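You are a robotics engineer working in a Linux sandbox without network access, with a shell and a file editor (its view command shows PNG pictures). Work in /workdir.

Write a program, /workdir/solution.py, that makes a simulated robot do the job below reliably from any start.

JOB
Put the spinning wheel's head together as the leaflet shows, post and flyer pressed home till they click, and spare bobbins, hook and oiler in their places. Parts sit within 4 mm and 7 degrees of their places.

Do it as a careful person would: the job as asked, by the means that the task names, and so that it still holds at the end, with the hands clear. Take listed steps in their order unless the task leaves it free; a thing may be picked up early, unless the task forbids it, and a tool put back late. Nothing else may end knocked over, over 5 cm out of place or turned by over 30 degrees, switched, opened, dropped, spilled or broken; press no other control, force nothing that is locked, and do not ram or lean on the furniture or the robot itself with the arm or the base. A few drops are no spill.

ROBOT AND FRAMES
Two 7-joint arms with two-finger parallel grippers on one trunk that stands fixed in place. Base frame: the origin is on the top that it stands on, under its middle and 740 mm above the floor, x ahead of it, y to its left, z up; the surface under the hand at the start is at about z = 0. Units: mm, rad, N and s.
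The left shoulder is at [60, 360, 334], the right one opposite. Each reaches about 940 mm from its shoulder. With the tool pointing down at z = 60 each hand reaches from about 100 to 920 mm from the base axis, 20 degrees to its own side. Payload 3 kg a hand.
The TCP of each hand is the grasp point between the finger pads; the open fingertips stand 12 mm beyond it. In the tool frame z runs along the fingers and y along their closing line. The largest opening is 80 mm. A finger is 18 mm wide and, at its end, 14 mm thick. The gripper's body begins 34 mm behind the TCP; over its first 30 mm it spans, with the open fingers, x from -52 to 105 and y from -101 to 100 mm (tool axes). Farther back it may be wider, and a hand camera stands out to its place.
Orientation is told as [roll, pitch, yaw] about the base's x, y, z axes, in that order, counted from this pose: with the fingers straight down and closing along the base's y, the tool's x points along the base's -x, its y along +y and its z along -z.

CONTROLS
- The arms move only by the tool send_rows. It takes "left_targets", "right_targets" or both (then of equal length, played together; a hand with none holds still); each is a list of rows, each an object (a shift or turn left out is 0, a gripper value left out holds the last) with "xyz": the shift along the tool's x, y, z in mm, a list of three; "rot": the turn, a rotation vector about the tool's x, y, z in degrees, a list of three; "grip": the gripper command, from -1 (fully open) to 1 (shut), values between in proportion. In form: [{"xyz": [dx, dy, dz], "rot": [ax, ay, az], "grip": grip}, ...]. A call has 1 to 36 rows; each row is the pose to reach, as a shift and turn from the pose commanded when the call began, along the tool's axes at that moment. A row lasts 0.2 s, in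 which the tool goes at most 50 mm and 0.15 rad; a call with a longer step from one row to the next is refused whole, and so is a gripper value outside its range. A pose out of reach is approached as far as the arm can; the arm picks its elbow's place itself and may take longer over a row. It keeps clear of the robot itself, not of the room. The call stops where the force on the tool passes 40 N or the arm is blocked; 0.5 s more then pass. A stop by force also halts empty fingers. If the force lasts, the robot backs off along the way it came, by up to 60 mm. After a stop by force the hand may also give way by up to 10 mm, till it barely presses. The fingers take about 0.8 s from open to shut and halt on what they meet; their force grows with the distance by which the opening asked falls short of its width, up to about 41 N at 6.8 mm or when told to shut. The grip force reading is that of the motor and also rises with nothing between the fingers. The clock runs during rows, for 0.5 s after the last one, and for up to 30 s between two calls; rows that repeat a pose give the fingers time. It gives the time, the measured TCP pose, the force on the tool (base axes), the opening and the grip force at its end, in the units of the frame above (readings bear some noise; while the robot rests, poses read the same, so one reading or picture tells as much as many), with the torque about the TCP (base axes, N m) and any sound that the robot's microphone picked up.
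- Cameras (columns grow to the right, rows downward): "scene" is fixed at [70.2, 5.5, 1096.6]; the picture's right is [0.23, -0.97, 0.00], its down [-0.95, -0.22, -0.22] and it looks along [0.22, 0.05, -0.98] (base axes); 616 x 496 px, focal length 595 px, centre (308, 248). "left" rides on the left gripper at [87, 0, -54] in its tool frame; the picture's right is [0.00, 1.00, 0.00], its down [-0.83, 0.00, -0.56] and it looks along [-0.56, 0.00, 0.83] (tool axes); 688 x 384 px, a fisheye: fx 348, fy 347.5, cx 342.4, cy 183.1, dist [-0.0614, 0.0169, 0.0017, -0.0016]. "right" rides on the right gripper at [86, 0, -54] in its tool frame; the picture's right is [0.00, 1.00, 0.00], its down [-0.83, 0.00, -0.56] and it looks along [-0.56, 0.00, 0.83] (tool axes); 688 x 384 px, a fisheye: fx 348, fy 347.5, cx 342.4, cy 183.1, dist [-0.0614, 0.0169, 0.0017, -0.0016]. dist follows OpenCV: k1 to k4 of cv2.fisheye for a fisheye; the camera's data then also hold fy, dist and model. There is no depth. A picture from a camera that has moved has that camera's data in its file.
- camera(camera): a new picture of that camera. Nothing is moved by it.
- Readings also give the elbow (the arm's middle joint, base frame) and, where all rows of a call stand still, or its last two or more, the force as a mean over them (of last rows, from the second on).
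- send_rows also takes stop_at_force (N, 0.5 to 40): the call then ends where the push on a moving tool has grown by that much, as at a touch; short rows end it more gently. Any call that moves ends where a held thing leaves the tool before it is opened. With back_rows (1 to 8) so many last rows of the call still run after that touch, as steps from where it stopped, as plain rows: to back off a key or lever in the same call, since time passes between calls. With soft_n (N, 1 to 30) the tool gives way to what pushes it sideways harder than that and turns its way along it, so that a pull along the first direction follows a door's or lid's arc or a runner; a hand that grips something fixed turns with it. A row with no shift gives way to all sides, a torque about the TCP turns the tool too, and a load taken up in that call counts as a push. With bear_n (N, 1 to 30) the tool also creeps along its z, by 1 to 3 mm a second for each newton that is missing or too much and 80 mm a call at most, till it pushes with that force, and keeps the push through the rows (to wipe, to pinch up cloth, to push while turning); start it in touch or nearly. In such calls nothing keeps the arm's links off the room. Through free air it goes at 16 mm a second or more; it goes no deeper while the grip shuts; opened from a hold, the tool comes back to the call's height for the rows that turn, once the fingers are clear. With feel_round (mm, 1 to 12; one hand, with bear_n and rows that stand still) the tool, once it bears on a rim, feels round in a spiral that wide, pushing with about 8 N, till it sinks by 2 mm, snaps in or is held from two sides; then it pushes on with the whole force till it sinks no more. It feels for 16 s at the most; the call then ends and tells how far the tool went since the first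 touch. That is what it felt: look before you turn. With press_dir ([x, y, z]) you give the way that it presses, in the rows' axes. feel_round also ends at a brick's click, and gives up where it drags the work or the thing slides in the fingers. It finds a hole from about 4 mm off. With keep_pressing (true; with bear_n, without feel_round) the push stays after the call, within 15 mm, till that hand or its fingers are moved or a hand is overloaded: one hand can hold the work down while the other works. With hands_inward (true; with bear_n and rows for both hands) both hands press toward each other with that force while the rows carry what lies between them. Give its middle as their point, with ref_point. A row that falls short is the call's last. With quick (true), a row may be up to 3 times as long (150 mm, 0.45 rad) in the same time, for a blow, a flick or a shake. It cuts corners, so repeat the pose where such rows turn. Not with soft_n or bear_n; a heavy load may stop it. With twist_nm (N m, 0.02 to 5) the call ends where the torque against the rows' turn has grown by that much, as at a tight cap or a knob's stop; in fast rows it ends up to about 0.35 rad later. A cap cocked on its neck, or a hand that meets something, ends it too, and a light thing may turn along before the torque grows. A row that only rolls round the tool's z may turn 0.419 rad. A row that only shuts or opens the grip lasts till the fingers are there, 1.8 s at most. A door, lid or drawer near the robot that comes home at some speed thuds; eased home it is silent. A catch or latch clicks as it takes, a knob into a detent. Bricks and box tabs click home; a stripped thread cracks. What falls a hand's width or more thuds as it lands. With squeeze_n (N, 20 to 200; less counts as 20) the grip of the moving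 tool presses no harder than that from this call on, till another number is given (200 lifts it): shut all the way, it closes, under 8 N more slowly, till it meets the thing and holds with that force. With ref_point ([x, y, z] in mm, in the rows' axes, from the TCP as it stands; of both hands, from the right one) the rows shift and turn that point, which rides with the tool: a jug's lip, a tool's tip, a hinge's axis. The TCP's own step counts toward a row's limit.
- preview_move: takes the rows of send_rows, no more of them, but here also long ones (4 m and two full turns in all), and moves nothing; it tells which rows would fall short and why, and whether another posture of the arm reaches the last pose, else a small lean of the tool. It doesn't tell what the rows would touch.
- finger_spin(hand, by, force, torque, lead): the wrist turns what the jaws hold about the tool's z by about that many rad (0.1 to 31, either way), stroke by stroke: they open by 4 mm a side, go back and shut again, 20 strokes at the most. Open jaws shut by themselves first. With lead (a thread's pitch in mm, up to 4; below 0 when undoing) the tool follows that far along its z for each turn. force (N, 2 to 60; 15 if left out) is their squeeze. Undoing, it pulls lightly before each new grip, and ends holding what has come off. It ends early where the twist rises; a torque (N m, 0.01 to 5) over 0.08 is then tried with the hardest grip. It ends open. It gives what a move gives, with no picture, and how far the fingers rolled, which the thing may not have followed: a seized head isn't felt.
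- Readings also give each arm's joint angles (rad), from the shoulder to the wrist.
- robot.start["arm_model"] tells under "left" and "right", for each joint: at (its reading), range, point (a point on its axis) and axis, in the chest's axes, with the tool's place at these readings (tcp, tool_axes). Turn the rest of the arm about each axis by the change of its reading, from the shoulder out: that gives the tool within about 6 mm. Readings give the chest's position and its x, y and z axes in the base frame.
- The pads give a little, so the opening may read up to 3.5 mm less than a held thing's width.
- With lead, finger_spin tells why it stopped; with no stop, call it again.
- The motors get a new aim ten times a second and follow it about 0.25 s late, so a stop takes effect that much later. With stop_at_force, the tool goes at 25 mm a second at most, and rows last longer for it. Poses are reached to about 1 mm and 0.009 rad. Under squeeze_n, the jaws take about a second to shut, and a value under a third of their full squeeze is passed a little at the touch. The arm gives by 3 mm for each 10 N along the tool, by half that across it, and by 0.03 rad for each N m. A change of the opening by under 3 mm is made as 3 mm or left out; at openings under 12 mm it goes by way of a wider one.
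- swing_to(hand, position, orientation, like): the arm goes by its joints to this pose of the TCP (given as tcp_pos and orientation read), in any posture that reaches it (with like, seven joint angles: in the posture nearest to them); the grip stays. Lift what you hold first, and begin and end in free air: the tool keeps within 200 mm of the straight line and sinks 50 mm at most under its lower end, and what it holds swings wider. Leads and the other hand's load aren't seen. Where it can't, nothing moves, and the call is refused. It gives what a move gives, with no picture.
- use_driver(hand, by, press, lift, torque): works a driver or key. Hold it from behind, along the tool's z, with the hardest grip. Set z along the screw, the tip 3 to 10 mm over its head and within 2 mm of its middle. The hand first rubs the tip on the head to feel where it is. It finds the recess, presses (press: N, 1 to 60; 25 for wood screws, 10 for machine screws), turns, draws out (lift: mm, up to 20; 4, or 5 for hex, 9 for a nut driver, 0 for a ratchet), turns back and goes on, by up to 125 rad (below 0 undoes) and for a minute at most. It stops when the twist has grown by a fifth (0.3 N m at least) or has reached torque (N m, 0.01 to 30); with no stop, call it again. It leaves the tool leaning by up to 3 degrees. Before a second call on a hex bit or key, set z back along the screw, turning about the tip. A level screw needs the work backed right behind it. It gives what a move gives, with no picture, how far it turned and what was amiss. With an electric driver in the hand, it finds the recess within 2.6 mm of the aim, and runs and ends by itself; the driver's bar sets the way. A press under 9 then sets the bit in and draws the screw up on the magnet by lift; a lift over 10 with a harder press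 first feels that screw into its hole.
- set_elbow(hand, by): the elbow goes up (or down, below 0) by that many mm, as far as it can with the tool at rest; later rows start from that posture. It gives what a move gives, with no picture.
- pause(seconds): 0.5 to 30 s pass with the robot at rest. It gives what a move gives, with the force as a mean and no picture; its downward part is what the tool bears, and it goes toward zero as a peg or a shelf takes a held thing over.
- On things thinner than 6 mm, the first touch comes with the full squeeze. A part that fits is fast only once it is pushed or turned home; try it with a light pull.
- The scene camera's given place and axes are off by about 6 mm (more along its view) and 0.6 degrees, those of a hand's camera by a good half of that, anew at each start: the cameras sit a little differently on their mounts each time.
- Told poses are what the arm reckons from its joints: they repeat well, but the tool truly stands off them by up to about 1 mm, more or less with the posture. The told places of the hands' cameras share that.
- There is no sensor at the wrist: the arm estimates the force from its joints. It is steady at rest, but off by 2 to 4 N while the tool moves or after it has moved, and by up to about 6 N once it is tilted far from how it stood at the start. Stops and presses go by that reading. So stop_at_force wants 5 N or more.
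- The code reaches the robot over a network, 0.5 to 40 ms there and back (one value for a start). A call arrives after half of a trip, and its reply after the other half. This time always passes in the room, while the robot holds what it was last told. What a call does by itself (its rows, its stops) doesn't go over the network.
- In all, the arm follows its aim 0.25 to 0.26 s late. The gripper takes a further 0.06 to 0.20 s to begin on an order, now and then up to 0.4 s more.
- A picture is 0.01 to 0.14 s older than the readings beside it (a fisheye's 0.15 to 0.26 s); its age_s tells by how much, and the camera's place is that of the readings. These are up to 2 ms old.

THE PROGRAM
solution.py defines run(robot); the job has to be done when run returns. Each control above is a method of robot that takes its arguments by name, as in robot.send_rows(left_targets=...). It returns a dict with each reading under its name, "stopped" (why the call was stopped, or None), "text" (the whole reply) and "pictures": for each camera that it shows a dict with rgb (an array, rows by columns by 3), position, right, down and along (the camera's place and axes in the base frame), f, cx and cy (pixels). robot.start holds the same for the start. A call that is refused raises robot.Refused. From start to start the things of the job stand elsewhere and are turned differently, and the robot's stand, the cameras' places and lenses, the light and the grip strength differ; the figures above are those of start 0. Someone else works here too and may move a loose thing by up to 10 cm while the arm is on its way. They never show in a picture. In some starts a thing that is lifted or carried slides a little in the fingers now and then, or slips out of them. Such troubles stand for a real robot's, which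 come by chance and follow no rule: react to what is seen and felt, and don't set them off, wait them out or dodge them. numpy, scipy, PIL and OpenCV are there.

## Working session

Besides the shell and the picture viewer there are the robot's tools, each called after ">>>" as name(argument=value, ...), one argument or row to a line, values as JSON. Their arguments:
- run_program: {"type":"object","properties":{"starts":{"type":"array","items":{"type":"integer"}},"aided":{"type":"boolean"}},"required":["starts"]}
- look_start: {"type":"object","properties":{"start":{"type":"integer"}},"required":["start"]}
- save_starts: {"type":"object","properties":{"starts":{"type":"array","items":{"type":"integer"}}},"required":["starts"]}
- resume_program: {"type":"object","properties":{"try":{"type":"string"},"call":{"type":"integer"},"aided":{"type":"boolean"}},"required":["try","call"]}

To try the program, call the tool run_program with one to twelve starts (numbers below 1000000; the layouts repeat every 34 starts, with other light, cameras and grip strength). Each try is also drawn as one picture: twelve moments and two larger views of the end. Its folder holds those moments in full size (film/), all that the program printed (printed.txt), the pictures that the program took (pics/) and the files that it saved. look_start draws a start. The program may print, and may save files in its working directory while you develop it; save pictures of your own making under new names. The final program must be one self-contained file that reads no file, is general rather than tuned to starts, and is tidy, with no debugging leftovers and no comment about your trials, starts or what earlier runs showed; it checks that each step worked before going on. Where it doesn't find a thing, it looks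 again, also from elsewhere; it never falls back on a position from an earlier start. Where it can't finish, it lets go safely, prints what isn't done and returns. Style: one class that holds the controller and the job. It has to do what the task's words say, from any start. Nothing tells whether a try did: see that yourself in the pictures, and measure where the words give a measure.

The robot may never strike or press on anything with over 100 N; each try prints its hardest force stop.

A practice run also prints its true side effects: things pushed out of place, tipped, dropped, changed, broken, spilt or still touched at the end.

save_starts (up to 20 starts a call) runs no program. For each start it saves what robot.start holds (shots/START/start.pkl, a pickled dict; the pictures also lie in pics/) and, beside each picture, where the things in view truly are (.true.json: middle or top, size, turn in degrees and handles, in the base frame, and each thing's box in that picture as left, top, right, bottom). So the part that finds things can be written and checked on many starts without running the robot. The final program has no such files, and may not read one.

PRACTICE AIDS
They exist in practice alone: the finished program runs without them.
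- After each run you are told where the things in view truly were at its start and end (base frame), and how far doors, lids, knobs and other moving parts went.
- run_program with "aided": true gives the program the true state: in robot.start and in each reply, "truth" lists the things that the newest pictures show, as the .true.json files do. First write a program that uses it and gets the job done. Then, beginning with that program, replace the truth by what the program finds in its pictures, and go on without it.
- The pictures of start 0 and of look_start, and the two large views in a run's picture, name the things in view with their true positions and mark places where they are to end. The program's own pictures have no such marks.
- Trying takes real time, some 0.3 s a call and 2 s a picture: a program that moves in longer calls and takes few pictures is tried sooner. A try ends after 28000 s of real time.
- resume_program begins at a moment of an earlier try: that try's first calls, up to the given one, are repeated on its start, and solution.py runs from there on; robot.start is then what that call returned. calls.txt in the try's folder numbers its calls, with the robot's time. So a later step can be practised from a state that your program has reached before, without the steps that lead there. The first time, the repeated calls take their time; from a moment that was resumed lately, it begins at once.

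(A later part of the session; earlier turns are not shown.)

```bash
cd /workdir/my; cat src/4_arm.py src/5_job.py
```

```text
# ---------------------------------------------------------------- the arms

HANDS = 'left', 'right'
POINTING_DOWN = np.diag([-1.0, 1.0, -1.0])
CAMERA_MOUNT = frame((86.6, 0, -53.9), (-0.5624, 0, 0.8269), Y)

# Link lengths (along, offset, twist in quarter turns) and how each arm counts its joints.
LINKS = (0, 0, 0), (0, 0, -1), (0, 316, 1), (82.5, 0, 1), (-82.5, 384, -1), (0, 0, 1), (88, 207, 1)
JOINT_SIGN = {'left': np.array([-1, 1, -1, -1, -1, -1, -1.0]), 'right': np.array([1, 1, 1, -1, 1, -1, 1.0])}
JOINT_ZERO = np.array([0, 0, 0, 0, 0, np.pi, np.pi])

# Balls (link, x, y, z, radius) that cover the right arm from the shoulder to the wrist; the left is its mirror image.
ARM_BALLS = np.array([
    (0, 0, -65, 0, 60), (0, 0, -25, -60, 60), (0, 0, 0, -120, 60), (0, 0, 0, -170, 60),
    (1, 0, 0, 25, 58), (1, 0, 0, 70, 58), (1, 0, -65, 30, 58), (1, 0, -120, 0, 58), (1, 0, -170, 0, 58),
    (2, 0, 0, -110, 60), (2, 20, 10, -60, 56), (2, 82, 55, 0, 56), (2, 82, 20, 0, 56),
    (3, 0, 0, 20, 56), (3, 0, 0, 55, 56), (3, -45, 35, 25, 56), (3, -82, 70, 0, 58), (3, -82, 110, 0, 58),
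    (4, 0, 0, -225, 58), (4, 0, 45, -180, 48), (4, 0, 80, -135, 34), (4, 0, 85, -95, 36), (4, 0, 85, -55, 40),
    (4, 0, 75, 0, 54), (4, 0, 45, 0, 54),
    (5, 0, 0, 0, 52), (5, 45, 10, 0, 52), (5, 88, 35, 0, 48), (5, 88, -10, 0, 48),
    (6, 0, 0, -160, 47), (6, 0, 0, -135, 47),
    (6, 12, -72, -126, 24), (6, -12, -72, -126, 24), (6, 0, -48, -130, 34), (6, 0, 66, -122, 24)], float)
ARM_LINK = ARM_BALLS[:, 0].astype(int)
MIRROR = {'left': np.where(ARM_LINK[:, None] % 2, (1, 1, -1), (1, -1, 1)), 'right': 1}

HAND_BODY = [box((-21, 21), (-103, 103), (-110, -34), 'robot'), box((-54, -21), (-15, 15), (-82, -43), 'black')]
CAMERA_BODY = [box((73, 104), (-14, 14), (-85, -52), 'black'), box((21, 73), (-8, 8), (-98, -73), 'black')]
HAND_BALLS = np.array(
    [(x, y, -40, 6) for x in (-15, 15) for y in np.linspace(-97, 97, 19)]
    + [(x, y, z, 7) for x in (-15, 15) for y in (-96, 96) for z in (-54, -70)]
    + [(0, y, z, r) for y in np.linspace(-80, 80, 9) for z, r in ((-55, 22), (-88, 27))]
    + [(x, y, z, 5) for x in (-49, -34) for y in (-10, 10) for z in (-48, -62, -77)] + [(-40, 0, -60, 16)]
    + [(x, y, z, 4.5) for x, z in ((75.5, -62.5), (84, -57), (92.5, -52), (98, -59.5), (103, -67.5)) for y in (-10, 0, 10)]
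    + [(89, 0, -69, 16), (68, 0, -79, 9), (50, 0, -86, 9), (32, 0, -92, 12)], float)

HAND_HULL = np.array([(0, y, -70, 42) for y in (-68, -23, 23, 68)] + [(0, y, -8, 24) for y in (-40, 0, 40)]
                     + [(94, 0, -65, 24), (-36, 0, -62, 26)], float)

# The camera's mast and the arms' feet.
STAND = ([rod(0, 75, 50, 'robot'), box((-110, 78), (-30, 30), (70, 105), 'robot'),
          rod(0, 900, 20, 'robot', at=shift(z=95) @ turn(Y, -12))]
         + [rod(0, 300, 60, 'robot', at=shift(60, y)) for y in (-360, 360)]
         + [rod(0, 130, 76, 'robot', at=shift(60, y)) for y in (-360, 360)]
         + [box((-98, 60), (y - 97, y + 97), (0, 110), 'robot') for y in (-360, 360)])
TRUNK = pack([(np.eye(4), STAND)])
TABLE_TOP = box((-70, 800), (-3000, 3000), (-100, 0), 'table')


def finger_balls(width):
    section = (3.2, 9, 3), (7, 9, 3), (11, 9, 3), (3.2, 2, 3), (11, 2, 3), (3.2, -4, 3), (11, -4, 3), \
        (14, -11, 4.5), (18, -18, 5), (20, -27, 6.5)
    return np.array([(x * (max(r + 5, 9.2) - r), side * (width / 2 + y), z, r)
                     for side in (-1, 1) for x in (-1, 0, 1) for y, z, r in section])


def finger_solids(width):
    solids = []
    for side in (np.eye(4), turn(Z, 180)):
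        at = side @ shift(y=width / 2)
        solids += [box((-9, 9), (0, 9), (-6, 12), 'black', at=at), box((-9, 9), (9, 14), (-6, 12), 'robot', at=at),
                   box((-11, 11), (-6, 6), (-12, 10), 'robot', at=at @ shift(0, 15, -11) @ turn(X, 32)),
                   box((-11, 11), (12, 27), (-36, -17), 'robot', at=at)]
    return solids


def link_poses(arm, joints):
    """The poses (n, 7, 4, 4) of an arm's links; the last is the tool's."""
    q = np.atleast_2d(joints) * arm.sign + JOINT_ZERO
    cos, sin = np.cos(q)[..., None], np.sin(q)[..., None]
    x, y, z, p = (np.tile(v, (len(q), 1)) for v in (X, Y, Z, arm.shoulder))
    poses = np.zeros((len(q), 7, 4, 4))
    poses[..., 3, 3] = 1
    for i, (along, offset, quarter) in enumerate(LINKS):
        if quarter:
            y, z = quarter * z, -quarter * y
        p = p + along * x + offset * z
        x, y = cos[:, i] * x + sin[:, i] * y, cos[:, i] * y - sin[:, i] * x
        poses[:, i, :3] = np.stack([x, y, z, p], -1)
    return poses


def postures(arm, tools, count=72):
    """All joint sets (n, k, 7) that reach the tool poses, and each one's room to its limits."""
    def dot(a, b):
        return np.sum(a * b, -1)

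    last = np.linspace(arm.low[6], arm.high[6], count + 2)[1:-1] * arm.sign[6] + JOINT_ZERO[6]
    tx, ty, tz, tp = (tools[:, None, :3, i] for i in range(4))
    x6 = np.cos(last)[:, None] * tx - np.sin(last)[:, None] * ty
    wrist = tp - 207 * tz - 88 * x6 - arm.shoulder
    a, b = 384 * 316 - 82.5 ** 2, 82.5 * 700
    sets = []
    with np.errstate(invalid='ignore'):
        q4 = -np.arctan2(b, a) - np.arccos((dot(wrist, wrist) - 316 ** 2 - 384 ** 2 - 2 * 82.5 ** 2) / (2 * np.hypot(a, b)))
        c4, s4 = np.cos(q4)[..., None], np.sin(q4)[..., None]
        across, along = 316 * s4 + 82.5 * c4 - 82.5, 316 * c4 - 82.5 * s4 + 384
        wx, wy = dot(wrist, x6), dot(wrist, -tz)
        for wrist_side in (1, -1):
            q6 = np.arctan2(wx, wy) + wrist_side * np.arccos(along[..., 0] / np.hypot(wx, wy))
            c6, s6 = np.cos(q6)[..., None], np.sin(q6)[..., None]
            y4, x5 = s6 * x6 - c6 * tz, c6 * x6 + s6 * tz
            x4 = (wrist - along * y4) / across
            q5 = np.arctan2(-dot(x5, np.cross(x4, y4)), dot(x5, x4))
            x3, z3 = c4 * x4 - s4 * y4, s4 * x4 + c4 * y4
            for lean in (1, -1):
                q2, q1 = lean * np.arccos(z3[..., 2]), np.arctan2(lean * z3[..., 1], lean * z3[..., 0])
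                ahead = x3[..., 0] * np.cos(q1) + x3[..., 1] * np.sin(q1)
                q3 = np.arctan2(x3[..., 1] * np.cos(q1) - x3[..., 0] * np.sin(q1), ahead * np.cos(q2) - x3[..., 2] * np.sin(q2))
                sets.append(np.stack([q1, q2, q3, q4, q5, q6, np.broadcast_to(last, q1.shape)], -1))
    middle = (arm.low + arm.high) / 2
    joints = ((np.concatenate(sets, 1) - JOINT_ZERO) * arm.sign - middle + np.pi) % (2 * np.pi) - np.pi + middle
    room = np.minimum(joints - arm.low, arm.high - joints).min(-1)
    return joints, np.nan_to_num(room, nan=-1.0)


def apart(a, b):
    """How far two postures are from each other."""
    return np.linalg.norm((a - b) * (1.0, 1.0, 0.8, 0.8, 0.4, 0.4, 0.25), axis=-1)


def strain(arm, joints):
    """How awkward postures are: near a limit, stretched out, or with the elbow far round."""
    room = np.minimum(joints - arm.low, arm.high - joints)
    return (np.sum(np.maximum(0.45 - room, 0) ** 2, -1) * 12 + 6 * np.maximum(1.2 - joints[..., 3], 0) ** 2
            + 0.15 * joints[..., 2] ** 2 + 0.12 * joints[..., 4] ** 2 + 0.1 * joints[..., 0] ** 2)


def jacobian(arm, links):
    """How the tool moves with each joint; a turn counts as the way of a point 300 mm out."""
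    axes = links[..., :3, 2] * arm.sign[:, None]
    return np.swapaxes(np.concatenate([np.cross(axes, links[..., 6:, :3, 3] - links[..., :3, 3]), 300 * axes], -1), -1, -2)


def follow(arm, joints, tools):
    """The joint sets by which an arm runs through tool poses with least motion, or None."""
    q, path = np.array(joints, float), []
    for goal in tools:
        for _ in range(8):
            links = link_poses(arm, q)[0]
            error = np.r_[goal[:3, 3] - links[6, :3, 3],
                          300 * Rotation.from_matrix(goal[:3, :3] @ links[6, :3, :3].T).as_rotvec()]
            if np.abs(error).max() < 0.3:
                break
            J = jacobian(arm, links)
            q = q + np.clip(J.T @ np.linalg.solve(J @ J.T + 25 * np.eye(6), error), -0.3, 0.3)
        else:
            return None
        path.append(q)


def relax(arm, joints):
    """The least awkward posture near the given one that holds the tool in the same pose."""
    tool = link_poses(arm, joints)[:, 6]
    q, room = (a[0] for a in postures(arm, tool, 500))
    near = (room > 0.02) & (np.abs(q - joints).max(1) < 0.3)
    return q[near][np.argmin(strain(arm, q[near]))] if near.any() else joints


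def arm_balls(hand, links):
    """Centres (n, m, 3) of an arm's balls, from its link poses."""
    at = links[:, ARM_LINK]
    return np.einsum('nmij,mj->nmi', at[..., :3, :3], ARM_BALLS[:, 1:4] * MIRROR[hand]) + at[..., :3, 3]


def ball_gaps(centres, radii, others, other_radii):
    """Least gap between two sets of balls, for each of n postures."""
    spans = np.linalg.norm(centres[:, :, None] - others[:, None], axis=-1)
    return (spans - radii[:, None] - other_radii).min((1, 2))


def shortened(chain, advance):
    """A chain of postures without its first one and without those that can be skipped."""
    way = []
    while len(chain) > 1:
        chain = chain[next(k for k in range(len(chain) - 1, 0, -1) if k == 1 or advance(chain[0], chain[k]) is chain[k]):]
        way.append(chain[0])
    return way


def subdivide(poses, step=15.0, degrees=5.0):
    """Poses in short steps along straight lines through the given ones, the first left out."""
    fine = []
    for A, B in zip(poses, poses[1:]):
        change = untwist(inverse(A) @ B)
        count = int(max(np.linalg.norm(change[:3]) / step, np.degrees(np.linalg.norm(change[3:])) / degrees)) + 1
        fine += [A @ twist(change * (i + 1) / count) for i in range(count)]
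    return fine
# ---------------------------------------------------------------- the job

MOUNT_SIGMA = np.array([3, 3, 3, 0.006, 0.006, 0.006])
TOOL_SIGMA = np.array([0.4, 0.4, 0.4, 0.0008, 0.0008, 0.0008])
TABLE = (0, 755), (-1000, 1200)
NEAREST_WALL, NEAREST_END = 670, 440
HAND_LIMITS = -100, 930
SWEEP = (('left', 700, 180), ('left', 350, 180), ('left', 100, 0), ('left', 520, 0),
         ('right', -420, 180), ('right', -60, 180), ('right', -250, 0))
SEEN, SURE = 0.3, 0.3
TRIES, LAST_RESORT = 10, 3
LEAD_IN = 28.0
FALLS = 0, 1, 7, 14
PROBES = [[(0, 0)], [(0, 0)], 1.3 * ANY_ROLL[::4, :2, 0], 2.6 * ANY_ROLL[::2, :2, 0]]
NUDGES = 0, 0, 2.6, -2.6, 0, -4.5, 4.5, 1.5
RESTING = np.array([0.35, -0.5, -1.2, 2.05, -0.5, 1.4, -0.8])
TIGHTEST_ELBOW = 3.0

# A station is a path of tool poses, with the arm's posture at each of them.
Station = namedtuple('Station', 'arm path joints cost index')


class Setback(Exception):
    """A step did not work."""


class NoPlan(Setback):
    """A step could not be planned."""


class Slip(Exception):
    """A part has left the fingers."""


class Job:
    def __init__(self, robot):
        self.robot = robot
        self.random = np.random.default_rng(0)
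        self.mount = {camera: np.eye(4) for camera in HANDS + ('scene',)}
        self.table_tint = {}
        self.at = {}
        self.on = {}
        self.clicked = False
        self.setbacks = 0
        self.spindle_in_doubt = False
        self.lost_at = np.array([350.0, 0, 0])
        self.taken_from = {}
        self.keep_out = []
        self.top = TABLE
        self.room = surroundings(NEAREST_WALL, -NEAREST_END, NEAREST_END)
        self.first_base = None
        self.arms = {}
        for hand in HANDS:
            model = robot.start['arm_model'][hand]
            low, high = np.array(model['range']).T
            high[3] = min(high[3], TIGHTEST_ELBOW)
            self.arms[hand] = SimpleNamespace(
                hand=hand, sign=JOINT_SIGN[hand], low=low, high=high, shoulder=np.add(model['point'][0], robot.start['chest position']),
                aim=None, load=None, hold=None, grip=None, way_out=[], watching=False, slipped=False)
        self.note(robot.start)

    # ------------------------------------------------------------ the controls

    def note(self, reply):
        """Take over the readings of a reply."""
        self.reply = reply
        self.clicked |= any(sound in str(reply.get('heard')) for sound in ('snap', 'click'))
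        for hand, arm in self.arms.items():
            arm.tool = shift(*reply[hand + '_tcp_pos'])
            arm.tool[:3, :3] = Rotation.from_euler('xyz', reply[hand + '_orientation']).as_matrix() @ POINTING_DOWN
            arm.joints = np.array(reply[hand + '_joint angles'])
            arm.width = reply[hand + '_gripper_width']
            arm.force = np.array(reply.get(hand + '_mean force', reply[hand + '_wrist_force']))
            if arm.aim is None:
                arm.aim = arm.tool
        for arm in self.arms.values():
            dropped = f'({arm.hand} hand): the held thing left' in str(reply.get('stopped'))
            if arm.load and (dropped or arm.width < max(arm.hold.width - 6, 0.4 * arm.hold.width)):
                name, arm.load, arm.slipped, self.lost_at = arm.load, None, True, spot(arm.tool)
                for each in self.arms.values():
                    each.aim = each.tool
                raise Slip(f'the {name} slipped out of the fingers')

    def other(self, arm):
        return self.arms[HANDS[arm.hand == 'left']]

    def free_arms(self):
        return [arm for arm in self.arms.values() if not arm.load]

    def send(self, arm, poses, step=30.0, **options):
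        """Run the tool along straight lines through the poses; tell why it stopped early, if it did."""
        poses = subdivide([arm.aim] + list(poses), step, 7.0)
        for i in range(0, len(poses), 35):
            changes = [untwist(inverse(arm.aim) @ T) for T in poses[i:i + 35]]
            rows = [{'xyz': c[:3].tolist(), 'rot': np.degrees(c[3:]).tolist()} for c in changes + changes[-1:]]
            self.note(self.robot.send_rows(**{arm.hand + '_targets': rows}, **options))
            arm.aim = poses[i:i + 35][-1]
            if self.reply['stopped'] or np.linalg.norm(spot(arm.aim) - spot(arm.tool)) > 16:
                arm.aim = arm.tool
                return self.reply['stopped'] or 'fell short'
        return None

    def jaws(self, arm, width, **options):
        self.note(self.robot.send_rows(**{arm.hand + '_targets': [{'grip': 1 - width / 40}] * 2}, **options))

    def swing(self, arm, joints, halvings=2):
        """Go to a posture by the joints, and tell whether the arm got there; a refused swing is tried in halves."""
        tool = link_poses(arm, joints)[0, 6]
        try:
            self.note(self.robot.swing_to(
                hand=arm.hand, position=spot(tool).tolist(), like=joints.tolist(),
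                orientation=Rotation.from_matrix(tool[:3, :3] @ POINTING_DOWN).as_euler('xyz').tolist()))
        except self.robot.Refused:
            if not halvings:
                raise NoPlan(f'the {arm.hand} arm cannot swing there') from None
            return self.swing(arm, (arm.joints + joints) / 2, halvings - 1) and self.swing(arm, joints, halvings - 1)
        arm.aim = arm.tool
        return not self.reply['stopped'] and np.linalg.norm(spot(tool) - spot(arm.tool)) < 8

    # ------------------------------------------------------------ keeping clear

    def obstacles(self, without=(), more=(), table=True):
        things = [(T, MODELS[name].solids) for name, T in self.at.items() if name not in without]
        return pack([(np.eye(4), STAND + [TABLE_TOP] * table + self.room + self.keep_out), *things, *more])

    def tool_balls(self, width, load=None, grip=None):
        """Balls in the tool's frame that cover the hand and what it holds."""
        balls = [HAND_BALLS, finger_balls(width)]
        if load:
            held = fill(MODELS[load].solids, 9)
            balls.append(np.c_[carry(grip, held[:, :3]), held[:, 3]])
        return np.vstack(balls)

    def hull(self, arm, links, extra=np.zeros((0, 4))):
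        """Coarse balls of a whole arm with its hand: centres for each posture, and radii."""
        hand = np.vstack([HAND_HULL, extra])
        return np.concatenate([arm_balls(arm.hand, links), carry(links[:, 6], hand[:, :3])], 1), np.r_[ARM_BALLS[:, 4], hand[:, 3]]

    def arm_gaps(self, arm, links, solids, partner=None, extra=np.zeros((0, 4))):
        """Least gap of an arm's links to the things, to itself and to the other arm in the postures `partner`."""
        centres, radii = self.hull(arm, links, extra)
        link = np.r_[ARM_LINK, np.full(len(radii) - len(ARM_LINK), 7)]
        moving, upper, lower = (link > 1) & (link < 7), link < 3, link > 4
        gaps = np.minimum(clearance(solids, centres[:, moving], radii[moving]),
                          ball_gaps(centres[:, upper], radii[upper], centres[:, lower], radii[lower]) - 8)
        hand = np.vstack([HAND_BALLS[::2], finger_balls(30)[::7]])
        gaps = np.minimum(gaps, clearance(TRUNK, carry(links[:, 6], hand[:, :3]), hand[:, 3], 62) - max(22 - 7 * self.setbacks, 0))
        gaps = np.minimum(gaps, clearance(TRUNK, centres[:, moving & lower], radii[moving & lower], 52) - 12)
        rear, ceiling = HAND_LIMITS
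        gaps = np.minimum(gaps, np.minimum(centres[:, link == 7, 0] - rear, ceiling - centres[:, link == 7, 2]).min(1))
        forearm = (link == 4) & (np.r_[ARM_BALLS[:, 3], np.zeros(len(radii) - len(ARM_LINK))] < -100)
        gaps = np.minimum(gaps, 15 + ball_gaps(centres[:, forearm], radii[forearm], centres[:, link == 7], radii[link == 7]))
        if partner is not None:
            for others in self.hull(self.other(arm), link_poses(self.other(arm), partner))[0]:
                gaps = np.minimum(gaps, ball_gaps(centres, radii, others[None], radii[:len(others)]) - 27)
        return gaps

    def screen(self, arm, paths, costs, balls, solids, margin):
        """The costs of tool paths (n, k, 4, 4): endless where the hand would touch something or cannot reach."""
        costs = np.array(costs, float)
        for k in reversed(range(paths.shape[1])):
            live = np.flatnonzero(np.isfinite(costs))
            gap = clearance(solids, carry(paths[live, k], balls[:, :3]), balls[:, 3], margin + 10)
            costs[live] += np.where(gap > margin, 3 / paths.shape[1] * (1 - (gap - margin) / 10) ** 2, np.inf)
        for k in {0, paths.shape[1] - 1}:
            live = np.flatnonzero(np.isfinite(costs))
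            q, room = postures(arm, paths[live, k], 36)
            costs[live] += 0.15 * np.where(room > 0.04, strain(arm, q), np.inf).min(1)
        return costs

    def stations(self, arm, paths, costs, balls, solids, margin=2.0, partner=RESTING):
        """The clear and reachable ones among tool paths, the best first; after setbacks the order is shaken up."""
        costs = self.screen(arm, paths, costs, balls, solids, margin) + 0.7 * self.setbacks * self.random.random(len(paths))
        live, middle, rated = np.flatnonzero(np.isfinite(costs)), (2 * paths.shape[1]) // 3, []
        q, room = postures(arm, paths[live, middle])
        awkward = np.where(room > 0.06, strain(arm, q), np.inf)
        for _ in range(4 if len(paths) > 100 else 8):
            rows = np.flatnonzero(np.isfinite(awkward).any(1))
            if not len(rows):
                break
            index = np.argmin(awkward[rows], 1)
            trial = q[rows, index]
            gap = self.arm_gaps(arm, link_poses(arm, trial), solids, partner)
            rating = (costs[live[rows]] + awkward[rows, index] + 2 * (1 - gap / 40) ** 2
                      + 0.2 * apart(trial, arm.joints))
            rated += [(rating[i], live[rows[i]], trial[i]) for i in np.flatnonzero(gap > 7)]
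            awkward[rows] = np.where(np.abs(q[rows] - trial[:, None]).max(-1) < 0.3, np.inf, awkward[rows])
        done = []
        for cost, i, trial in sorted(rated, key=lambda r: r[0])[:30]:
            if all(i != k or (len(paths) < 8 and apart(trial, q) > 0.35) for k, q in done):
                joints = self.run_through(arm, paths[i], middle, trial, solids, partner)
                if joints is not None:
                    done.append((i, trial))
                    yield Station(arm, paths[i], joints, cost, i)

    def run_through(self, arm, path, middle, joints, solids, partner):
        """The postures in which an arm runs clear along a path, by way of the given one at its middle pose; or None."""
        for q in (relax(arm, joints), joints):
            legs = {middle: q[None]}
            for k in (*range(middle + 1, len(path)), *range(middle - 1, -1, -1)):
                last = k + np.sign(middle - k)
                legs[k] = follow(arm, legs[last][-1], subdivide(path[[last, k]], 25))
                if legs[k] is None:
                    break
            else:
                if self.at_ease(arm, np.vstack(list(legs.values())), solids, partner):
                    return np.array([legs[k][-1] for k in range(len(path))])
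        return None

    def at_ease(self, arm, way, solids, partner):
        """Whether postures keep off the joints' limits, off those in which the arm locks, and off the things."""
        links = link_poses(arm, way)
        return (np.minimum(way - arm.low, arm.high - way).min() > 0.04 and np.linalg.svd(jacobian(arm, links))[1].min() > 30
                and self.arm_gaps(arm, links, solids, partner).min() > 5)

    def passage(self, arm, ends, care):
        """A function that tells how far the way between two postures is clear; it asks for less room near a route's ends."""
        other, balls = self.other(arm), self.tool_balls(arm.width, arm.load, arm.grip)
        solids = self.obstacles(more=[(other.tool @ other.grip, MODELS[other.load].solids)] if other.load else [])
        extra = balls[len(HAND_BALLS) + len(finger_balls(0)):][::6] + (0, 0, 0, 8)

        def measure(joints):
            links = link_poses(arm, joints)
            centres = carry(links[:, 6], balls[:, :3])
            return np.c_[clearance(solids, centres, balls[:, 3]), self.arm_gaps(arm, links, solids, other.joints, extra),
                         (centres[..., 2] - balls[:, 3]).min(1)], spot(links[:, 6])

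        end_gaps, end_tips = measure(ends)

        def advance(a, b):
            marks = carry(link_poses(arm, np.linspace(a, b, 7))[:, 6], [(0, 0, -250), (110, 100, 0), (-110, -100, 0)])
            line = np.linspace(a, b, int(np.linalg.norm(np.diff(marks, axis=0), axis=-1).sum(0).max() / 16) + 3)
            for i in range(1, len(line), 12):
                gaps, tips = measure(line[i:i + 12])
                away = np.linalg.norm(tips[:, None] - end_tips, axis=-1)[..., None]
                needed = (end_gaps - (2, 2, 10) + care * away * (0.15, 0.05, 0.25)).min(1)
                clear = (gaps > np.minimum(needed, (12, 6, 20) + care * np.array((16, 12, 110)))).all(1)
                if not clear.all():
                    return line[i + np.argmin(clear) - 1]
            return b

        return advance

    def route(self, arm, goal):
        """Postures that lead clear of everything toward the goal, and whether they get there; a tree of them is grown from either end."""
        ends = np.array([arm.joints, goal])
        trees = [[[end]] for end in ends]
        for trial in range(400):
            if trial % 100 == 0:
                advance = self.passage(arm, ends, 1 - trial / 350)
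                if advance(arm.joints, goal) is goal:
                    return [goal], True
            side = trial % 2 if trial < 40 else int(self.random.random() * sum(map(len, trees)) < len(trees[0]))
            if trial < 8 or self.random.random() < 0.6:
                chain = trees[side][0 if trial < 8 else self.random.integers(len(trees[side]))]
                tool, stray = link_poses(arm, chain[-1])[0, 6], min(trial // 2 / 6, 1) * self.random.normal(0, (50, 50, 50, 0.2, 0.2, 0.3))
                way = follow(arm, chain[-1], subdivide([tool, shift(z=150 if trial < 8 else 60) @ tool @ twist(stray)], 80, 20))
                target = chain[-1] if way is None else way[-1] + self.random.normal(0, 0.04 * (trial > 8), 7)
            else:
                target = self.random.dirichlet((1, 1, 0.4)) @ [*ends, RESTING] + self.random.normal(0, 0.2 + trial / 500, 7)
                target[1] -= 0.3
                chain = min(trees[side], key=lambda chain: apart(chain[-1], target) + 0.2 * len(chain))
            target = np.clip(target, arm.low + 0.06, arm.high - 0.06)
            node = advance(chain[-1], target)
            if apart(node, chain[-1]) > 0.06:
                chain = chain + [node if node is target else 0.8 * node + 0.2 * chain[-1]]
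                trees[side].append(chain)
                for other in sorted(trees[1 - side], key=lambda other: apart(other[-1], node) - self.random.random())[:2]:
                    if advance(chain[-1], other[-1]) is other[-1]:
                        return shortened((chain + other[::-1])[::1 - 2 * side], advance), True
        return shortened(min(trees[0], key=lambda chain: apart(chain[-1], goal)), advance), False

    def travel(self, arm, way):
        """Swing through postures, in pieces that each keep the tool near a straight line."""
        for goal in way:
            start, arm.watching = arm.joints, False
            for count in range(1, 9):
                tips = spot(link_poses(arm, np.linspace(start, goal, 4 * count + 1))[:, 6])
                pieces = np.array([tips[4 * i:4 * i + 5] for i in range(count)])
                chords = np.linspace(pieces[:, 0], pieces[:, 4], 5, axis=1)
                sinks = pieces[:, [0, 4], 2].min(1) - pieces[..., 2].min(1)
                if np.linalg.norm(pieces - chords, axis=-1).max() < 110 and sinks.max() < 30:
                    break
            stages = np.linspace(start, goal, count + 1)
            for before, joints in zip(stages, stages[1:]):
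                if not self.swing(arm, joints):
                    self.swing(arm, before)
                    raise Setback(f'the {arm.hand} arm was stopped on its way')

    def park(self, arm):
        """Take an arm as near to its resting posture as it can get; tell whether it got there."""
        way, arrives = self.route(arm, RESTING) if np.abs(arm.joints - RESTING).max() > 0.25 else ([], True)
        self.travel(arm, way)
        return arrives

    def make_room(self, arm):
        """Park an arm; where the other one bars its way, the two give way in turn."""
        for _ in range(3):
            if self.park(arm):
                return
            self.park(self.other(arm))

    def go(self, station, beside=False):
        """Bring an arm to the start of a station; the other arm makes room unless it works beside it."""
        arm, other = station.arm, self.other(station.arm)
        if not beside:
            way = np.vstack([np.linspace(arm.joints, station.joints[0], 8), station.joints])
            if ball_gaps(*self.hull(arm, link_poses(arm, way)), *self.hull(other, link_poses(other, other.joints))).min() < 90:
                self.make_room(other)
        way, arrives = self.route(arm, station.joints[0])
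        if not arrives and not beside and np.abs(other.joints - RESTING).max() > 0.25:
            self.make_room(other)
            way, arrives = self.route(arm, station.joints[0])
        try:
            self.travel(arm, way if arrives else [])
        except NoPlan:
            return False
        return arrives

    def reach(self, stations, beside=False, width=None):
        """Go to the first of the stations that there is a way to, with the jaws at a width."""
        for station in islice(stations, 4):
            if width is not None and abs(station.arm.width - width) > 3:
                self.jaws(station.arm, width)
            if self.go(station, beside):
                return station
        raise NoPlan('there is no clear way there')
```

```bash
cd /workdir/my; cat src/7_handle.py
```

```text
    # ------------------------------------------------------------ planning

    def place_of(self, name):
        return self.at['base'] @ PLACES[name]

    def tilt_costs(self, tools):
        tilt = angle(tools[:, :3, 2], -Z)
        return np.where(tilt < 100, (tilt / 70) ** 2, np.inf)

    def pick_paths(self, name, hold, poses):
        """For each pose of a part the tool's paths to it and their costs; the fourth pose of a path grips it."""
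        turns = PARTS[name].turns
        turns = np.vstack([turns, FLIP @ turns]) if name in REVERSIBLE else turns
        tools = (poses[:, None] @ turns @ (hold.pose if hold.askew is None else hold.askew)).reshape(-1, 4, 4)
        return np.stack([tools @ shift(z=-back) for back in (55, 35, 15, 0)] + [shift(z=45) @ tools], 1), self.tilt_costs(tools)

    def pick_stations(self, arm, name, hold):
        return self.stations(arm, *self.pick_paths(name, hold, self.at[name][None]), self.tool_balls(opening(hold)), self.obstacles(), 0.3)

    def place_stations(self, arm, name, hold):
        """Stations from which a part can be put in its place; at the fifth pose of their paths it is let go."""
        places = self.place_of(name) @ PARTS[name].turns
        tools = [places @ short_of(name, mm) @ hold.pose for mm in np.linspace(PARTS[name].entry + LEAD_IN, hold.early, 5)]
        paths = np.stack(tools + [tools[-1] @ shift(z=-away) for away in (20, 50)], 1)
        return self.stations(arm, paths, self.tilt_costs(paths[:, 0]), self.tool_balls(hold.width + 8), self.obstacles([name]), 0.3)

    def push_stations(self, arm, face, way, without, partner=RESTING):
        """Stations from which shut fingertips push the middle of a face `way` mm along its z."""
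        tips = np.vstack([ANY_ROLL @ turn(Y, side * tilt) @ shift(9 * side, 0, -12) for tilt in (10, 30, 50, 70, 85) for side in (1, -1)])
        paths = np.stack([shift(z=45) @ face @ shift(z=-20) @ tips] + [face @ shift(z=z) @ tips for z in np.linspace(-20, way, 4)], 1)
        return self.stations(arm, paths, 0.3 * self.tilt_costs(paths[:, 0]), self.tool_balls(0), self.obstacles(without), 3, partner)

    def whorl_stations(self, arm, partner=RESTING):
        """Stations from which a hand pushes the spindle home and keeps it there."""
        out = max(-spot(inverse(self.place_of('spindle')) @ self.at['spindle'])[2], 0)
        return self.push_stations(arm, self.place_of('spindle') @ shift(z=-WHORL - out), out, ['spindle'], partner)

    def backings(self, station):
        """Stations from which the other hand backs the spindle while a part is threaded on from this one."""
        return self.whorl_stations(self.other(station.arm), station.joints[[0, 4, 6]])

    def may_go_unbacked(self, name):
        return name != 'flyer' and self.setbacks >= LAST_RESORT

    def placings(self, name, grasps):
        """For grasps (cost, arm, hold), the ways to put a part in its place, the best first."""
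        def crossing(arm):
            return 3 * max(-self.at['base'][1, 0] * np.sign(arm.shoulder[1]), 0) if name in THREADED else 0

        way_in = np.array([self.place_of(name) @ short_of(name, mm) for mm in np.linspace(0, PARTS[name].entry + LEAD_IN, 8)])
        balls = fill(MODELS[name].solids, 9)
        if clearance(self.obstacles([name, *self.group('base')]), carry(way_in, balls[:, :3]), balls[:, 3]).min() < 1:
            return
        found = [(cost + station.cost + crossing(arm), hold, station) for cost, arm, hold in grasps if hold.early is not None
                 for station in islice(self.place_stations(arm, name, hold), 6 if name in THREADED else 3)]
        unbacked = []
        for _, hold, station in sorted(found, key=lambda way: way[0])[:48]:
            if name not in THREADED or next(self.backings(station), None):
                yield hold, station
            elif self.may_go_unbacked(name):
                unbacked.append((hold, station))
        yield from unbacked

    def grasps(self, name):
        """The hands and holds that can take a part, each with its cost."""
        picks = [(next(self.pick_stations(arm, name, hold), None), hold) for arm in self.arms.values() for hold in PARTS[name].holds]
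        return [(pick.cost + hold.cost, pick.arm, hold) for pick, hold in picks if pick]

    def fitting_grasps(self, name):
        """The hands and holds with which a part can be put in its place, wherever it lies now."""
        for hold in PARTS[name].holds:
            for arm in self.arms.values():
                for _, station in islice(self.placings(name, [(0, arm, hold)]), 1):
                    yield hold.cost + station.cost, arm, hold

    def free_poses(self, name, fall):
        """Some poses with room about them in which to let a part go, on the bare table, the base or a board; without a fall, steady ones."""
        others = self.obstacles([name], table=False)
        (_, wall), (right, left) = self.top
        grid = chart(((120, min(wall - 100, 640)), (max(right + 100, -600), min(left - 100, 650))), 20).reshape(-1, 2)
        grid = np.c_[grid, np.zeros(len(grid))]
        grid = grid[distances(others, grid + 15 * Z).min(1) > 45]
        spots = list(grid[self.random.permutation(len(grid))[:60]])
        spots += [spot(self.at[carrier], point) for carrier, points in CLEARINGS.items() if carrier in self.at for point in 3 * points]
        poses, balls = [], fill(MODELS[name].solids)
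        for tilt, roll in sorted({*RESTS[name], (0, 0)}) if fall == FALLS[-1] else RESTS[name]:
            if fall or tilt in STEADY.get(name, (tilt,)):
                rest = resting(MODELS[name], tilt, roll)
                poses += [shift(*point) @ turn(Z, self.random.uniform(0, 360)) @ rest for point in spots]
        poses = np.array(poses)
        return shift(z=fall) @ poses[clearance(others, carry(shift(z=14) @ poses, balls[:, :3]), balls[:, 3]) > 12]

    def detour(self, name, grasps, wanted, fall, clear_of=None):
        """A grasp and a resting pose by way of which a part can be taken anew with one of the wanted grasps."""
        if not grasps:
            raise NoPlan(f'no hand can take the {name}')
        poses, solids, before = self.free_poses(name, fall), self.obstacles([name]), self.at.get(name)
        if clear_of is not None:
            poses = poses[np.linalg.norm(spot(poses) - clear_of, axis=1) > 200]
        grasps = [(cost, arm, hold._replace(askew=None), hold) for cost, arm, hold in sorted(grasps, key=lambda grasp: grasp[0])[:12]]

        def costs(cost, arm, hold, *_):
            paths, tilts = self.pick_paths(name, hold, poses)
            return cost + self.screen(arm, paths[:, [0, 3]], tilts, self.tool_balls(opening(hold)), solids, 0.3).reshape(len(poses), -1).min(1)

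        def best(options, table, i):
            for k in np.argsort(table[:, i])[:3]:
                if np.isfinite(table[k, i]) and next(self.pick_stations(options[k][1], name, options[k][2]), None):
                    return options[k]

        put, get = (np.array([costs(*grasp) for grasp in options]).reshape(-1, len(poses)) for options in (grasps, wanted))
        total = put.min(0) + (get.min(0) if wanted else 0) - 0.3 * np.log1p(np.isfinite(get).sum(0))
        try:
            for i in np.argsort(total)[:min(np.isfinite(total).sum(), 30)]:
                self.at[name] = poses[i]
                grasp = best(grasps, put, i)
                if grasp and (not wanted or best(wanted, get, i)):
                    return grasp[1], grasp[3], poses[i]
        finally:
            self.forget(name)
            if before is not None:
                self.at[name] = before
        raise NoPlan(f'there is nowhere to set the {name} down')

    def better_base(self, name, grasps):
        """A pose near by to which the base can slide, and in which a part can be put in its place."""
        def awkward(T):
            return max(np.linalg.norm(spot(T) - spot(self.first_base)).round(), 40), -distances(TRUNK, spot(T @ PLACES[name])[None]).min()

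        now, balls = self.at['base'], fill(MODELS['base'].solids, 9)
        others = self.obstacles(self.group('base'), table=False)
        snug = min(clearance(others, carry(now[None], balls[:, :3]), balls[:, 3])[0] - 1, 6)
        poses = [shift(*way) @ self.first_base @ turn(Z, yaw) for far in (20, 40, 65, 90) for yaw in (0, 11, -11, 22, -22)
                 for way in far * ANY_ROLL[::3, :3, 0]]
        try:
            for T in sorted(poses, key=awkward):
                slide = np.array([between(now, T, share) for share in (0.25, 0.5, 0.75, 1)])
                if clearance(others, carry(slide, balls[:, :3]), balls[:, 3]).min() > snug:
                    self.move('base', T)
                    if any(self.placings(name, grasps) if grasps else self.fitting_grasps(name)):
                        return T
        finally:
            self.move('base', now)
        raise NoPlan(f'no hand can bring the {name} to its place')

    def blockers(self, name):
        """The loose parts close to a part, each with the grasps that the part would allow without it."""
        for other in PARTS:
            if other in self.at and other != name and other not in self.group('base'):
                if np.linalg.norm(spot(self.at[other]) - spot(self.at[name])) < 170:
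                    pose = self.at.pop(other)
                    grasps = self.grasps(name)
                    self.at[other] = pose
                    yield other, grasps
```

```bash
cd /workdir/my; sed -n 1,270p src/8_do.py
```

```text
    # ------------------------------------------------------------ taking and setting down

    def refit(self, name, views):
        """Match the base or a board anew; it counts as shifted only if that matches better."""
        firm = [part for part in self.group(name)[1:] if name != 'base' or part not in ON_AXLE]
        pose, model = levelled(self.at[name]), self.model_of(name, firm)
        still, shifted = (sought([name, *firm], model, pose, (far, far, 0.2, 0.05, 0.05, far / 2.5), pose) for far in (0.6, 5))
        self.fit([still], views, (3.5, 2, 1.5))
        self.fit([shifted], views, (16, 10, 6, 3.5, 2, 1.5))
        item = shifted if shifted.support > 1.12 * still.support + 0.04 and shifted.count > 60 else still
        if item.count > 60 and item.support < SEEN:
            return False
        self.move(name, item.pose)
        return True

    def track_base(self, views):
        """Match the base anew; if it is no longer about where it was, look for it."""
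        if not self.refit('base', views):
            self.draw_back()
            self.locate('base')
            raise Setback('the base had moved')

    def match_held(self, arm, views, sideways):
        """The best match of a held part; only a view from the side shows how it has slid or turned between the fingers."""
        end_on = abs(arm.grip[:3, 2] @ unit(spot(CAMERA_MOUNT))) > 0.93
        slide, lean = (3, 4) if sideways else (1.2, 0.02 if end_on else 1.2)
        sag, items = -unit(arm.tool[2, :3] * (1, 0, 1)), []
        for slid, turned in product((0, 5, 10), (0, 4, -4, 9, -9, 16, -16, 25, -25)):
            pose = shift(*slid * sag) @ turn(Y, turned) @ arm.grip
            items.append(sought([arm.load], MODELS[arm.load], pose, (slide, 0.4, slide, 0.5, lean, 0.5), np.eye(4), arm.hand))
            self.fit(items[-1:], views, (10, 6, 3.5, 2, 1.5))
            if not sideways or items[0].evidence > 0.65:
                break
        return max(items, key=lambda item: item.evidence * (1.1 if item is items[0] else 1))

    def watch(self, arm):
        """Views from a hand, and from the other one if it stands by."""
        other = self.other(arm)
        return [self.snap(each.hand) for each in ((arm, other) if other.watching or other.way_out else (arm,))]

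    def take_aim(self, arm):
        """Match a held part and the base about its way in, each against the other; tell whether the part matched well."""
        name, views = arm.load, self.watch(arm)
        self.track_base(views)
        match, parts, pairs = self.match_held(arm, views, self.other(arm).watching), GOES_ON.get(name, []), []
        for offset in [(0, 0), *2.2 * ANY_ROLL[::4, :2, 0]]:
            pose = levelled(self.at['base']) @ shift(*offset)
            base = sought(['base', *parts], self.model_of('base', parts), pose, (2, 2, 0.6, 0.1, 0.1, 0.3), pose @ shift(*mouth(name)))
            base.focus = mouth(name)
            pairs.append((copy(match), base))
            self.fit(pairs[-1], views, (6, 4, 3, 2, 1.5))
        held, base = max(pairs, key=lambda pair: (pair[0].evidence + pair[1].evidence) * (1.05 if pair is pairs[0] else 1))
        if base.support > SEEN:
            self.move('base', base.pose)
        if held.support > SEEN:
            arm.grip = held.pose
        slip = untwist(arm.grip @ arm.hold.pose)
        if np.linalg.norm(slip[:3]) > 7 or np.degrees(np.linalg.norm(slip[3:])) > 8:
            arm.hold = arm.hold._replace(pose=inverse(arm.grip))
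            raise Setback(f'the {name} has shifted in the fingers')
        return held.support > 1.3 * SEEN

    def recheck(self, name, view):
        """Match a part anew from close by; if it is not there, look for its board or for itself."""
        board, before = self.on.get(name, (None,))[0], self.at[name]
        if not board or self.refit(board, [view]):
            item = sought([name], MODELS[name], self.at[name], (3, 3, 0.5, 0.7, 0.7, 3), shift(*spot(self.at[name])))
            self.fit([item], [view], (4, 2.5, 1.5) if board else (9, 6, 3.5, 2, 1.5))
            if item.support > SEEN:
                self.at[name] = item.pose
            if item.evidence > SEEN:
                return
        if board:
            self.locate(board)
        if not board or np.linalg.norm(spot(self.at[name]) - spot(before)) < 4:
            self.locate(name)
        raise Setback(f'the {name} had moved')

    def take(self, arm, name, hold):
        path, before = self.reach(self.pick_stations(arm, name, hold), width=opening(hold)).path, self.at[name]
        self.recheck(name, self.snap(arm.hand))
        path = self.at[name] @ inverse(before) @ path
        arm.aim, arm.way_out = arm.tool, [path[0]]
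        if not self.send(arm, path[1:3], stop_at_force=14):
            arm.aim = arm.tool
            self.send(arm, [path[3]], stop_at_force=10)
        miss = spot(inverse(arm.tool) @ path[3])
        if np.linalg.norm(miss) > 3:
            self.give_up_grip(arm, name, f'the fingers met something beside the {name}')
        self.jaws(arm, 0, squeeze_n=PARTS[name].squeeze)
        if not -4 < arm.width - hold.width < (2 if hold.askew is None else 14):
            self.jaws(arm, opening(hold))
            self.give_up_grip(arm, name, f'the fingers did not close on the {name}')
        miss = spot(inverse(arm.tool) @ path[3])
        arm.load, arm.hold, arm.grip = name, hold._replace(askew=None), shift(miss[0], 0, miss[2]) @ inverse(hold.pose)
        self.taken_from[name] = self.at[name]
        self.on.pop(name, None)
        self.forget(name)
        arm.way_out = [path[4]]
        self.withdraw(arm)
        if arm.width > hold.width + 2:
            self.jaws(arm, 0, squeeze_n=PARTS[name].squeeze)
        if arm.width > hold.width + 2:
            self.send(arm, [path[3]], stop_at_force=8)
            self.let_go(arm, 25)
            self.give_up_grip(arm, name, f'the {name} sat askew in the fingers')

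    def give_up_grip(self, arm, name, reason):
        """Draw back from a part that the fingers missed, and see how it lies now."""
        self.withdraw(arm)
        if name not in self.on:
            self.locate(name)
        raise Setback(reason)

    def withdraw(self, arm):
        way, arm.way_out = arm.way_out, []
        if way and self.send(arm, way):
            raise Setback(f'the {arm.hand} hand was stopped as it drew back')

    def let_go(self, arm, clear):
        name, arm.load = arm.load, None
        self.jaws(arm, min(arm.hold.width + clear, 80))
        self.at[name] = arm.tool @ arm.grip
        arm.way_out = [arm.aim @ shift(z=-50)]

    def shed(self, arm):
        """After a slip the part may still hang in the fingers: if so, lower it as far as there is room and let it go."""
        arm.slipped, start = False, arm.tool
        self.jaws(arm, 0, squeeze_n=20)
        if arm.width > 0.4:
            solids, balls, way, low = self.obstacles(), self.tool_balls(arm.width + 24), arm.joints[None], start
            for tool in subdivide([start, shift(z=-600) @ start], 8):
                way = follow(arm, way[0], [tool])
                if (way is None or not self.at_ease(arm, way, solids, self.other(arm).joints)
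                        or clearance(solids, carry(tool[None], balls[:, :3]), balls[:, 3])[0] < 2):
                    break
                low = tool
            self.send(arm, [low], stop_at_force=7)
            self.jaws(arm, min(arm.width + 24, 80))
            arm.way_out = [start] + arm.way_out

    def set_down(self, arm, pose, fall):
        """Put what a hand holds down in a pose, from which it may fall a little."""
        name, self.at[arm.load] = arm.load, pose
        stations = list(islice(self.pick_stations(arm, name, arm.hold), 4))
        self.forget(name)
        path = self.reach(station._replace(path=station.path[[4, 3]], joints=station.joints[[4, 3]]) for station in stations).path
        arm.way_out = [path[0]]
        if not self.send(arm, [shift(z=14) @ path[1]], stop_at_force=12):
            self.send(arm, [shift(z=-1.5) @ path[1]], step=2, stop_at_force=6)
        self.let_go(arm, 14)
        self.at[name] = shift(z=-fall) @ path[1] @ inverse(arm.hold.pose)
        self.withdraw(arm)
        self.recheck(name, self.snap(arm.hand))

    def drag(self, name, handle, holds, pose):
        """Grip a thing by a handle and draw it to another pose without lifting it."""
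        change, ways = pose @ inverse(self.at[name]), []
        for hold in holds:
            tools = self.at[handle] @ PARTS[handle].turns @ hold.pose
            paths = np.stack([tools @ shift(z=-55), tools @ shift(z=-20), tools], 1)
            for arm in self.free_arms():
                balls, others = self.tool_balls(opening(hold)), self.obstacles(self.group(name))
                for station in islice(self.stations(arm, paths, self.tilt_costs(tools), balls, self.obstacles(), 0.3), 3):
                    onward = change @ station.path[::-1]
                    way = follow(arm, station.joints[-1], onward)
                    if way is not None and self.at_ease(arm, way, others, RESTING):
                        ways.append(station._replace(index=hold))
        station = self.reach(sorted(ways, key=lambda station: station.cost), width=opening(holds[0]))
        arm, before = station.arm, self.at['base']
        self.track_base([self.snap(arm.hand)])
        path = self.at['base'] @ inverse(before) @ station.path
        arm.aim, arm.way_out = arm.tool, [path[0]]
        if self.send(arm, path[1:], stop_at_force=12):
            raise Setback(f'the fingers met something beside the {handle}')
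        self.jaws(arm, 0, squeeze_n=200)
        gripped = arm.width > station.index.width - 4
        if gripped:
            self.send(arm, [pose @ inverse(self.at[name]) @ path[2]], step=6, stop_at_force=20)
            self.move(name, arm.tool @ inverse(path[2]) @ self.at[name])
        self.jaws(arm, opening(station.index))
        arm.way_out = [arm.aim @ shift(z=-55)]
        self.withdraw(arm)
        if not gripped:
            raise Setback(f'the fingers did not close on the {handle}')

    def move_aside(self, name, grasps, wanted, fall=0, clear_of=None):
        """Set a part down elsewhere, taking it first unless it is in a hand."""
        arm, hold, pose = self.detour(name, grasps, wanted, fall, clear_of)
        if not arm.load:
            self.take(arm, name, hold)
        self.set_down(arm, pose, fall)

    def make_way(self, name, grasps):
        """Change something so that a part can be brought to its place: move a part in the way, the part itself or the base."""
        def clear_away(other, fall=0):
            self.move_aside(other, self.grasps(other), list(self.fitting_grasps(other)), fall, spot(self.at[name]))

        def shift_base(grasps):
            if 'post' not in self.group('base'):
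                raise NoPlan(f'no hand can bring the {name} to its place')
            self.drag('base', 'post', POST_HANDLES, self.better_base(name, grasps))

        wanted = list(self.fitting_grasps(name))
        if not wanted:
            return shift_base(None)
        blockers = [(other, freed) for other, freed in self.blockers(name) if len(freed) > len(grasps)]
        remedies = [partial(clear_away, other) for other, freed in blockers if any(self.placings(name, freed))]
        remedies += [partial(self.move_aside, name, grasps, wanted)] + [partial(clear_away, other) for other, _ in blockers]
        remedies += [partial(self.move_aside, name, grasps, wanted, fall) for fall in FALLS[1:3]] + [partial(shift_base, grasps)] * bool(grasps)
        remedies += [partial(self.move_aside, name, grasps, [], fall) for fall in FALLS]
        self.first_that_works(remedies, f'no hand can take the {name}')

    def first_that_works(self, steps, complaint):
        for step in steps:
            with suppress(NoPlan):
                return step()
        raise NoPlan(complaint)

    def lay_aside(self, arm):
        """Set down what a hand holds, if possible so that it can be taken anew for its place."""
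        if arm.load:
            steps = [partial(self.move_aside, arm.load, [(0, arm, arm.hold)], wanted, fall)
                     for fall in FALLS for wanted in (list(self.fitting_grasps(arm.load)), [])]
            self.first_that_works(steps, f'there is nowhere to set the {arm.load} down')

    def fetch(self, name):
        """Get a part into a hand in such a way that it can be put in its place."""
        for _ in range(4):
            grasps = self.grasps(name)
            for hold, station in islice(self.placings(name, grasps), 1):
                self.take(station.arm, name, hold)
                return station.arm
            self.make_way(name, grasps)
        raise Setback(f'there is no way to bring the {name} to its place')

    # ------------------------------------------------------------ putting in place

    def back_spindle(self, stations, beside):
        """Push the spindle home with shut fingertips and leave them there."""
        station = self.reach(stations, beside, 0)
        arm = station.arm
        for leg, options in enumerate(({'stop_at_force': 14}, {'stop_at_force': 16, 'step': 6})):
            arm.way_out = list(station.path[leg::-1])
            if self.send(arm, [station.path[(1, -1)[leg]]], **options):
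                self.spindle_in_doubt = True
                raise Setback('the fingers met something on their way to the whorl')
        self.note_spindle(0)

    def short(self, name):
        """How far a part on the axle is short of its place."""
        return short_of(name, 1)[2, 3] * spot(inverse(PLACES[name]) @ self.on[name][1])[2]

    def note_spindle(self, out):
        """Note how far the spindle stands out; as it goes in, it takes along what is on it."""
        way = max(self.short('spindle') - out, 0)
        self.on.update({part: ('base', self.on[part][1] @ short_of(part, way)) for part in THREADED if part in self.group('base')})
        self.on['spindle'] = 'base', PLACES['spindle'] @ short_of('spindle', out)
        self.move('base', self.at['base'])

    def gauge_spindle(self):
        """See how far the spindle stands out of the post."""
        views = []
        for _ in range(3):
            views.append(self.look(carry(self.place_of('spindle'), np.linspace(0, -90 * Z, 5)), 220, views, without=['spindle']))
            self.track_base(views)
            place = self.place_of('spindle')
            items = [sought(['spindle'], MODELS['spindle'], place @ short_of('spindle', mm), (1, 1, 4, 1, 1, 0.1), place) for mm in range(0, 110, 5)]
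            for item in items:
                self.fit([item], views, (5, 3, 2, 1.5))
```

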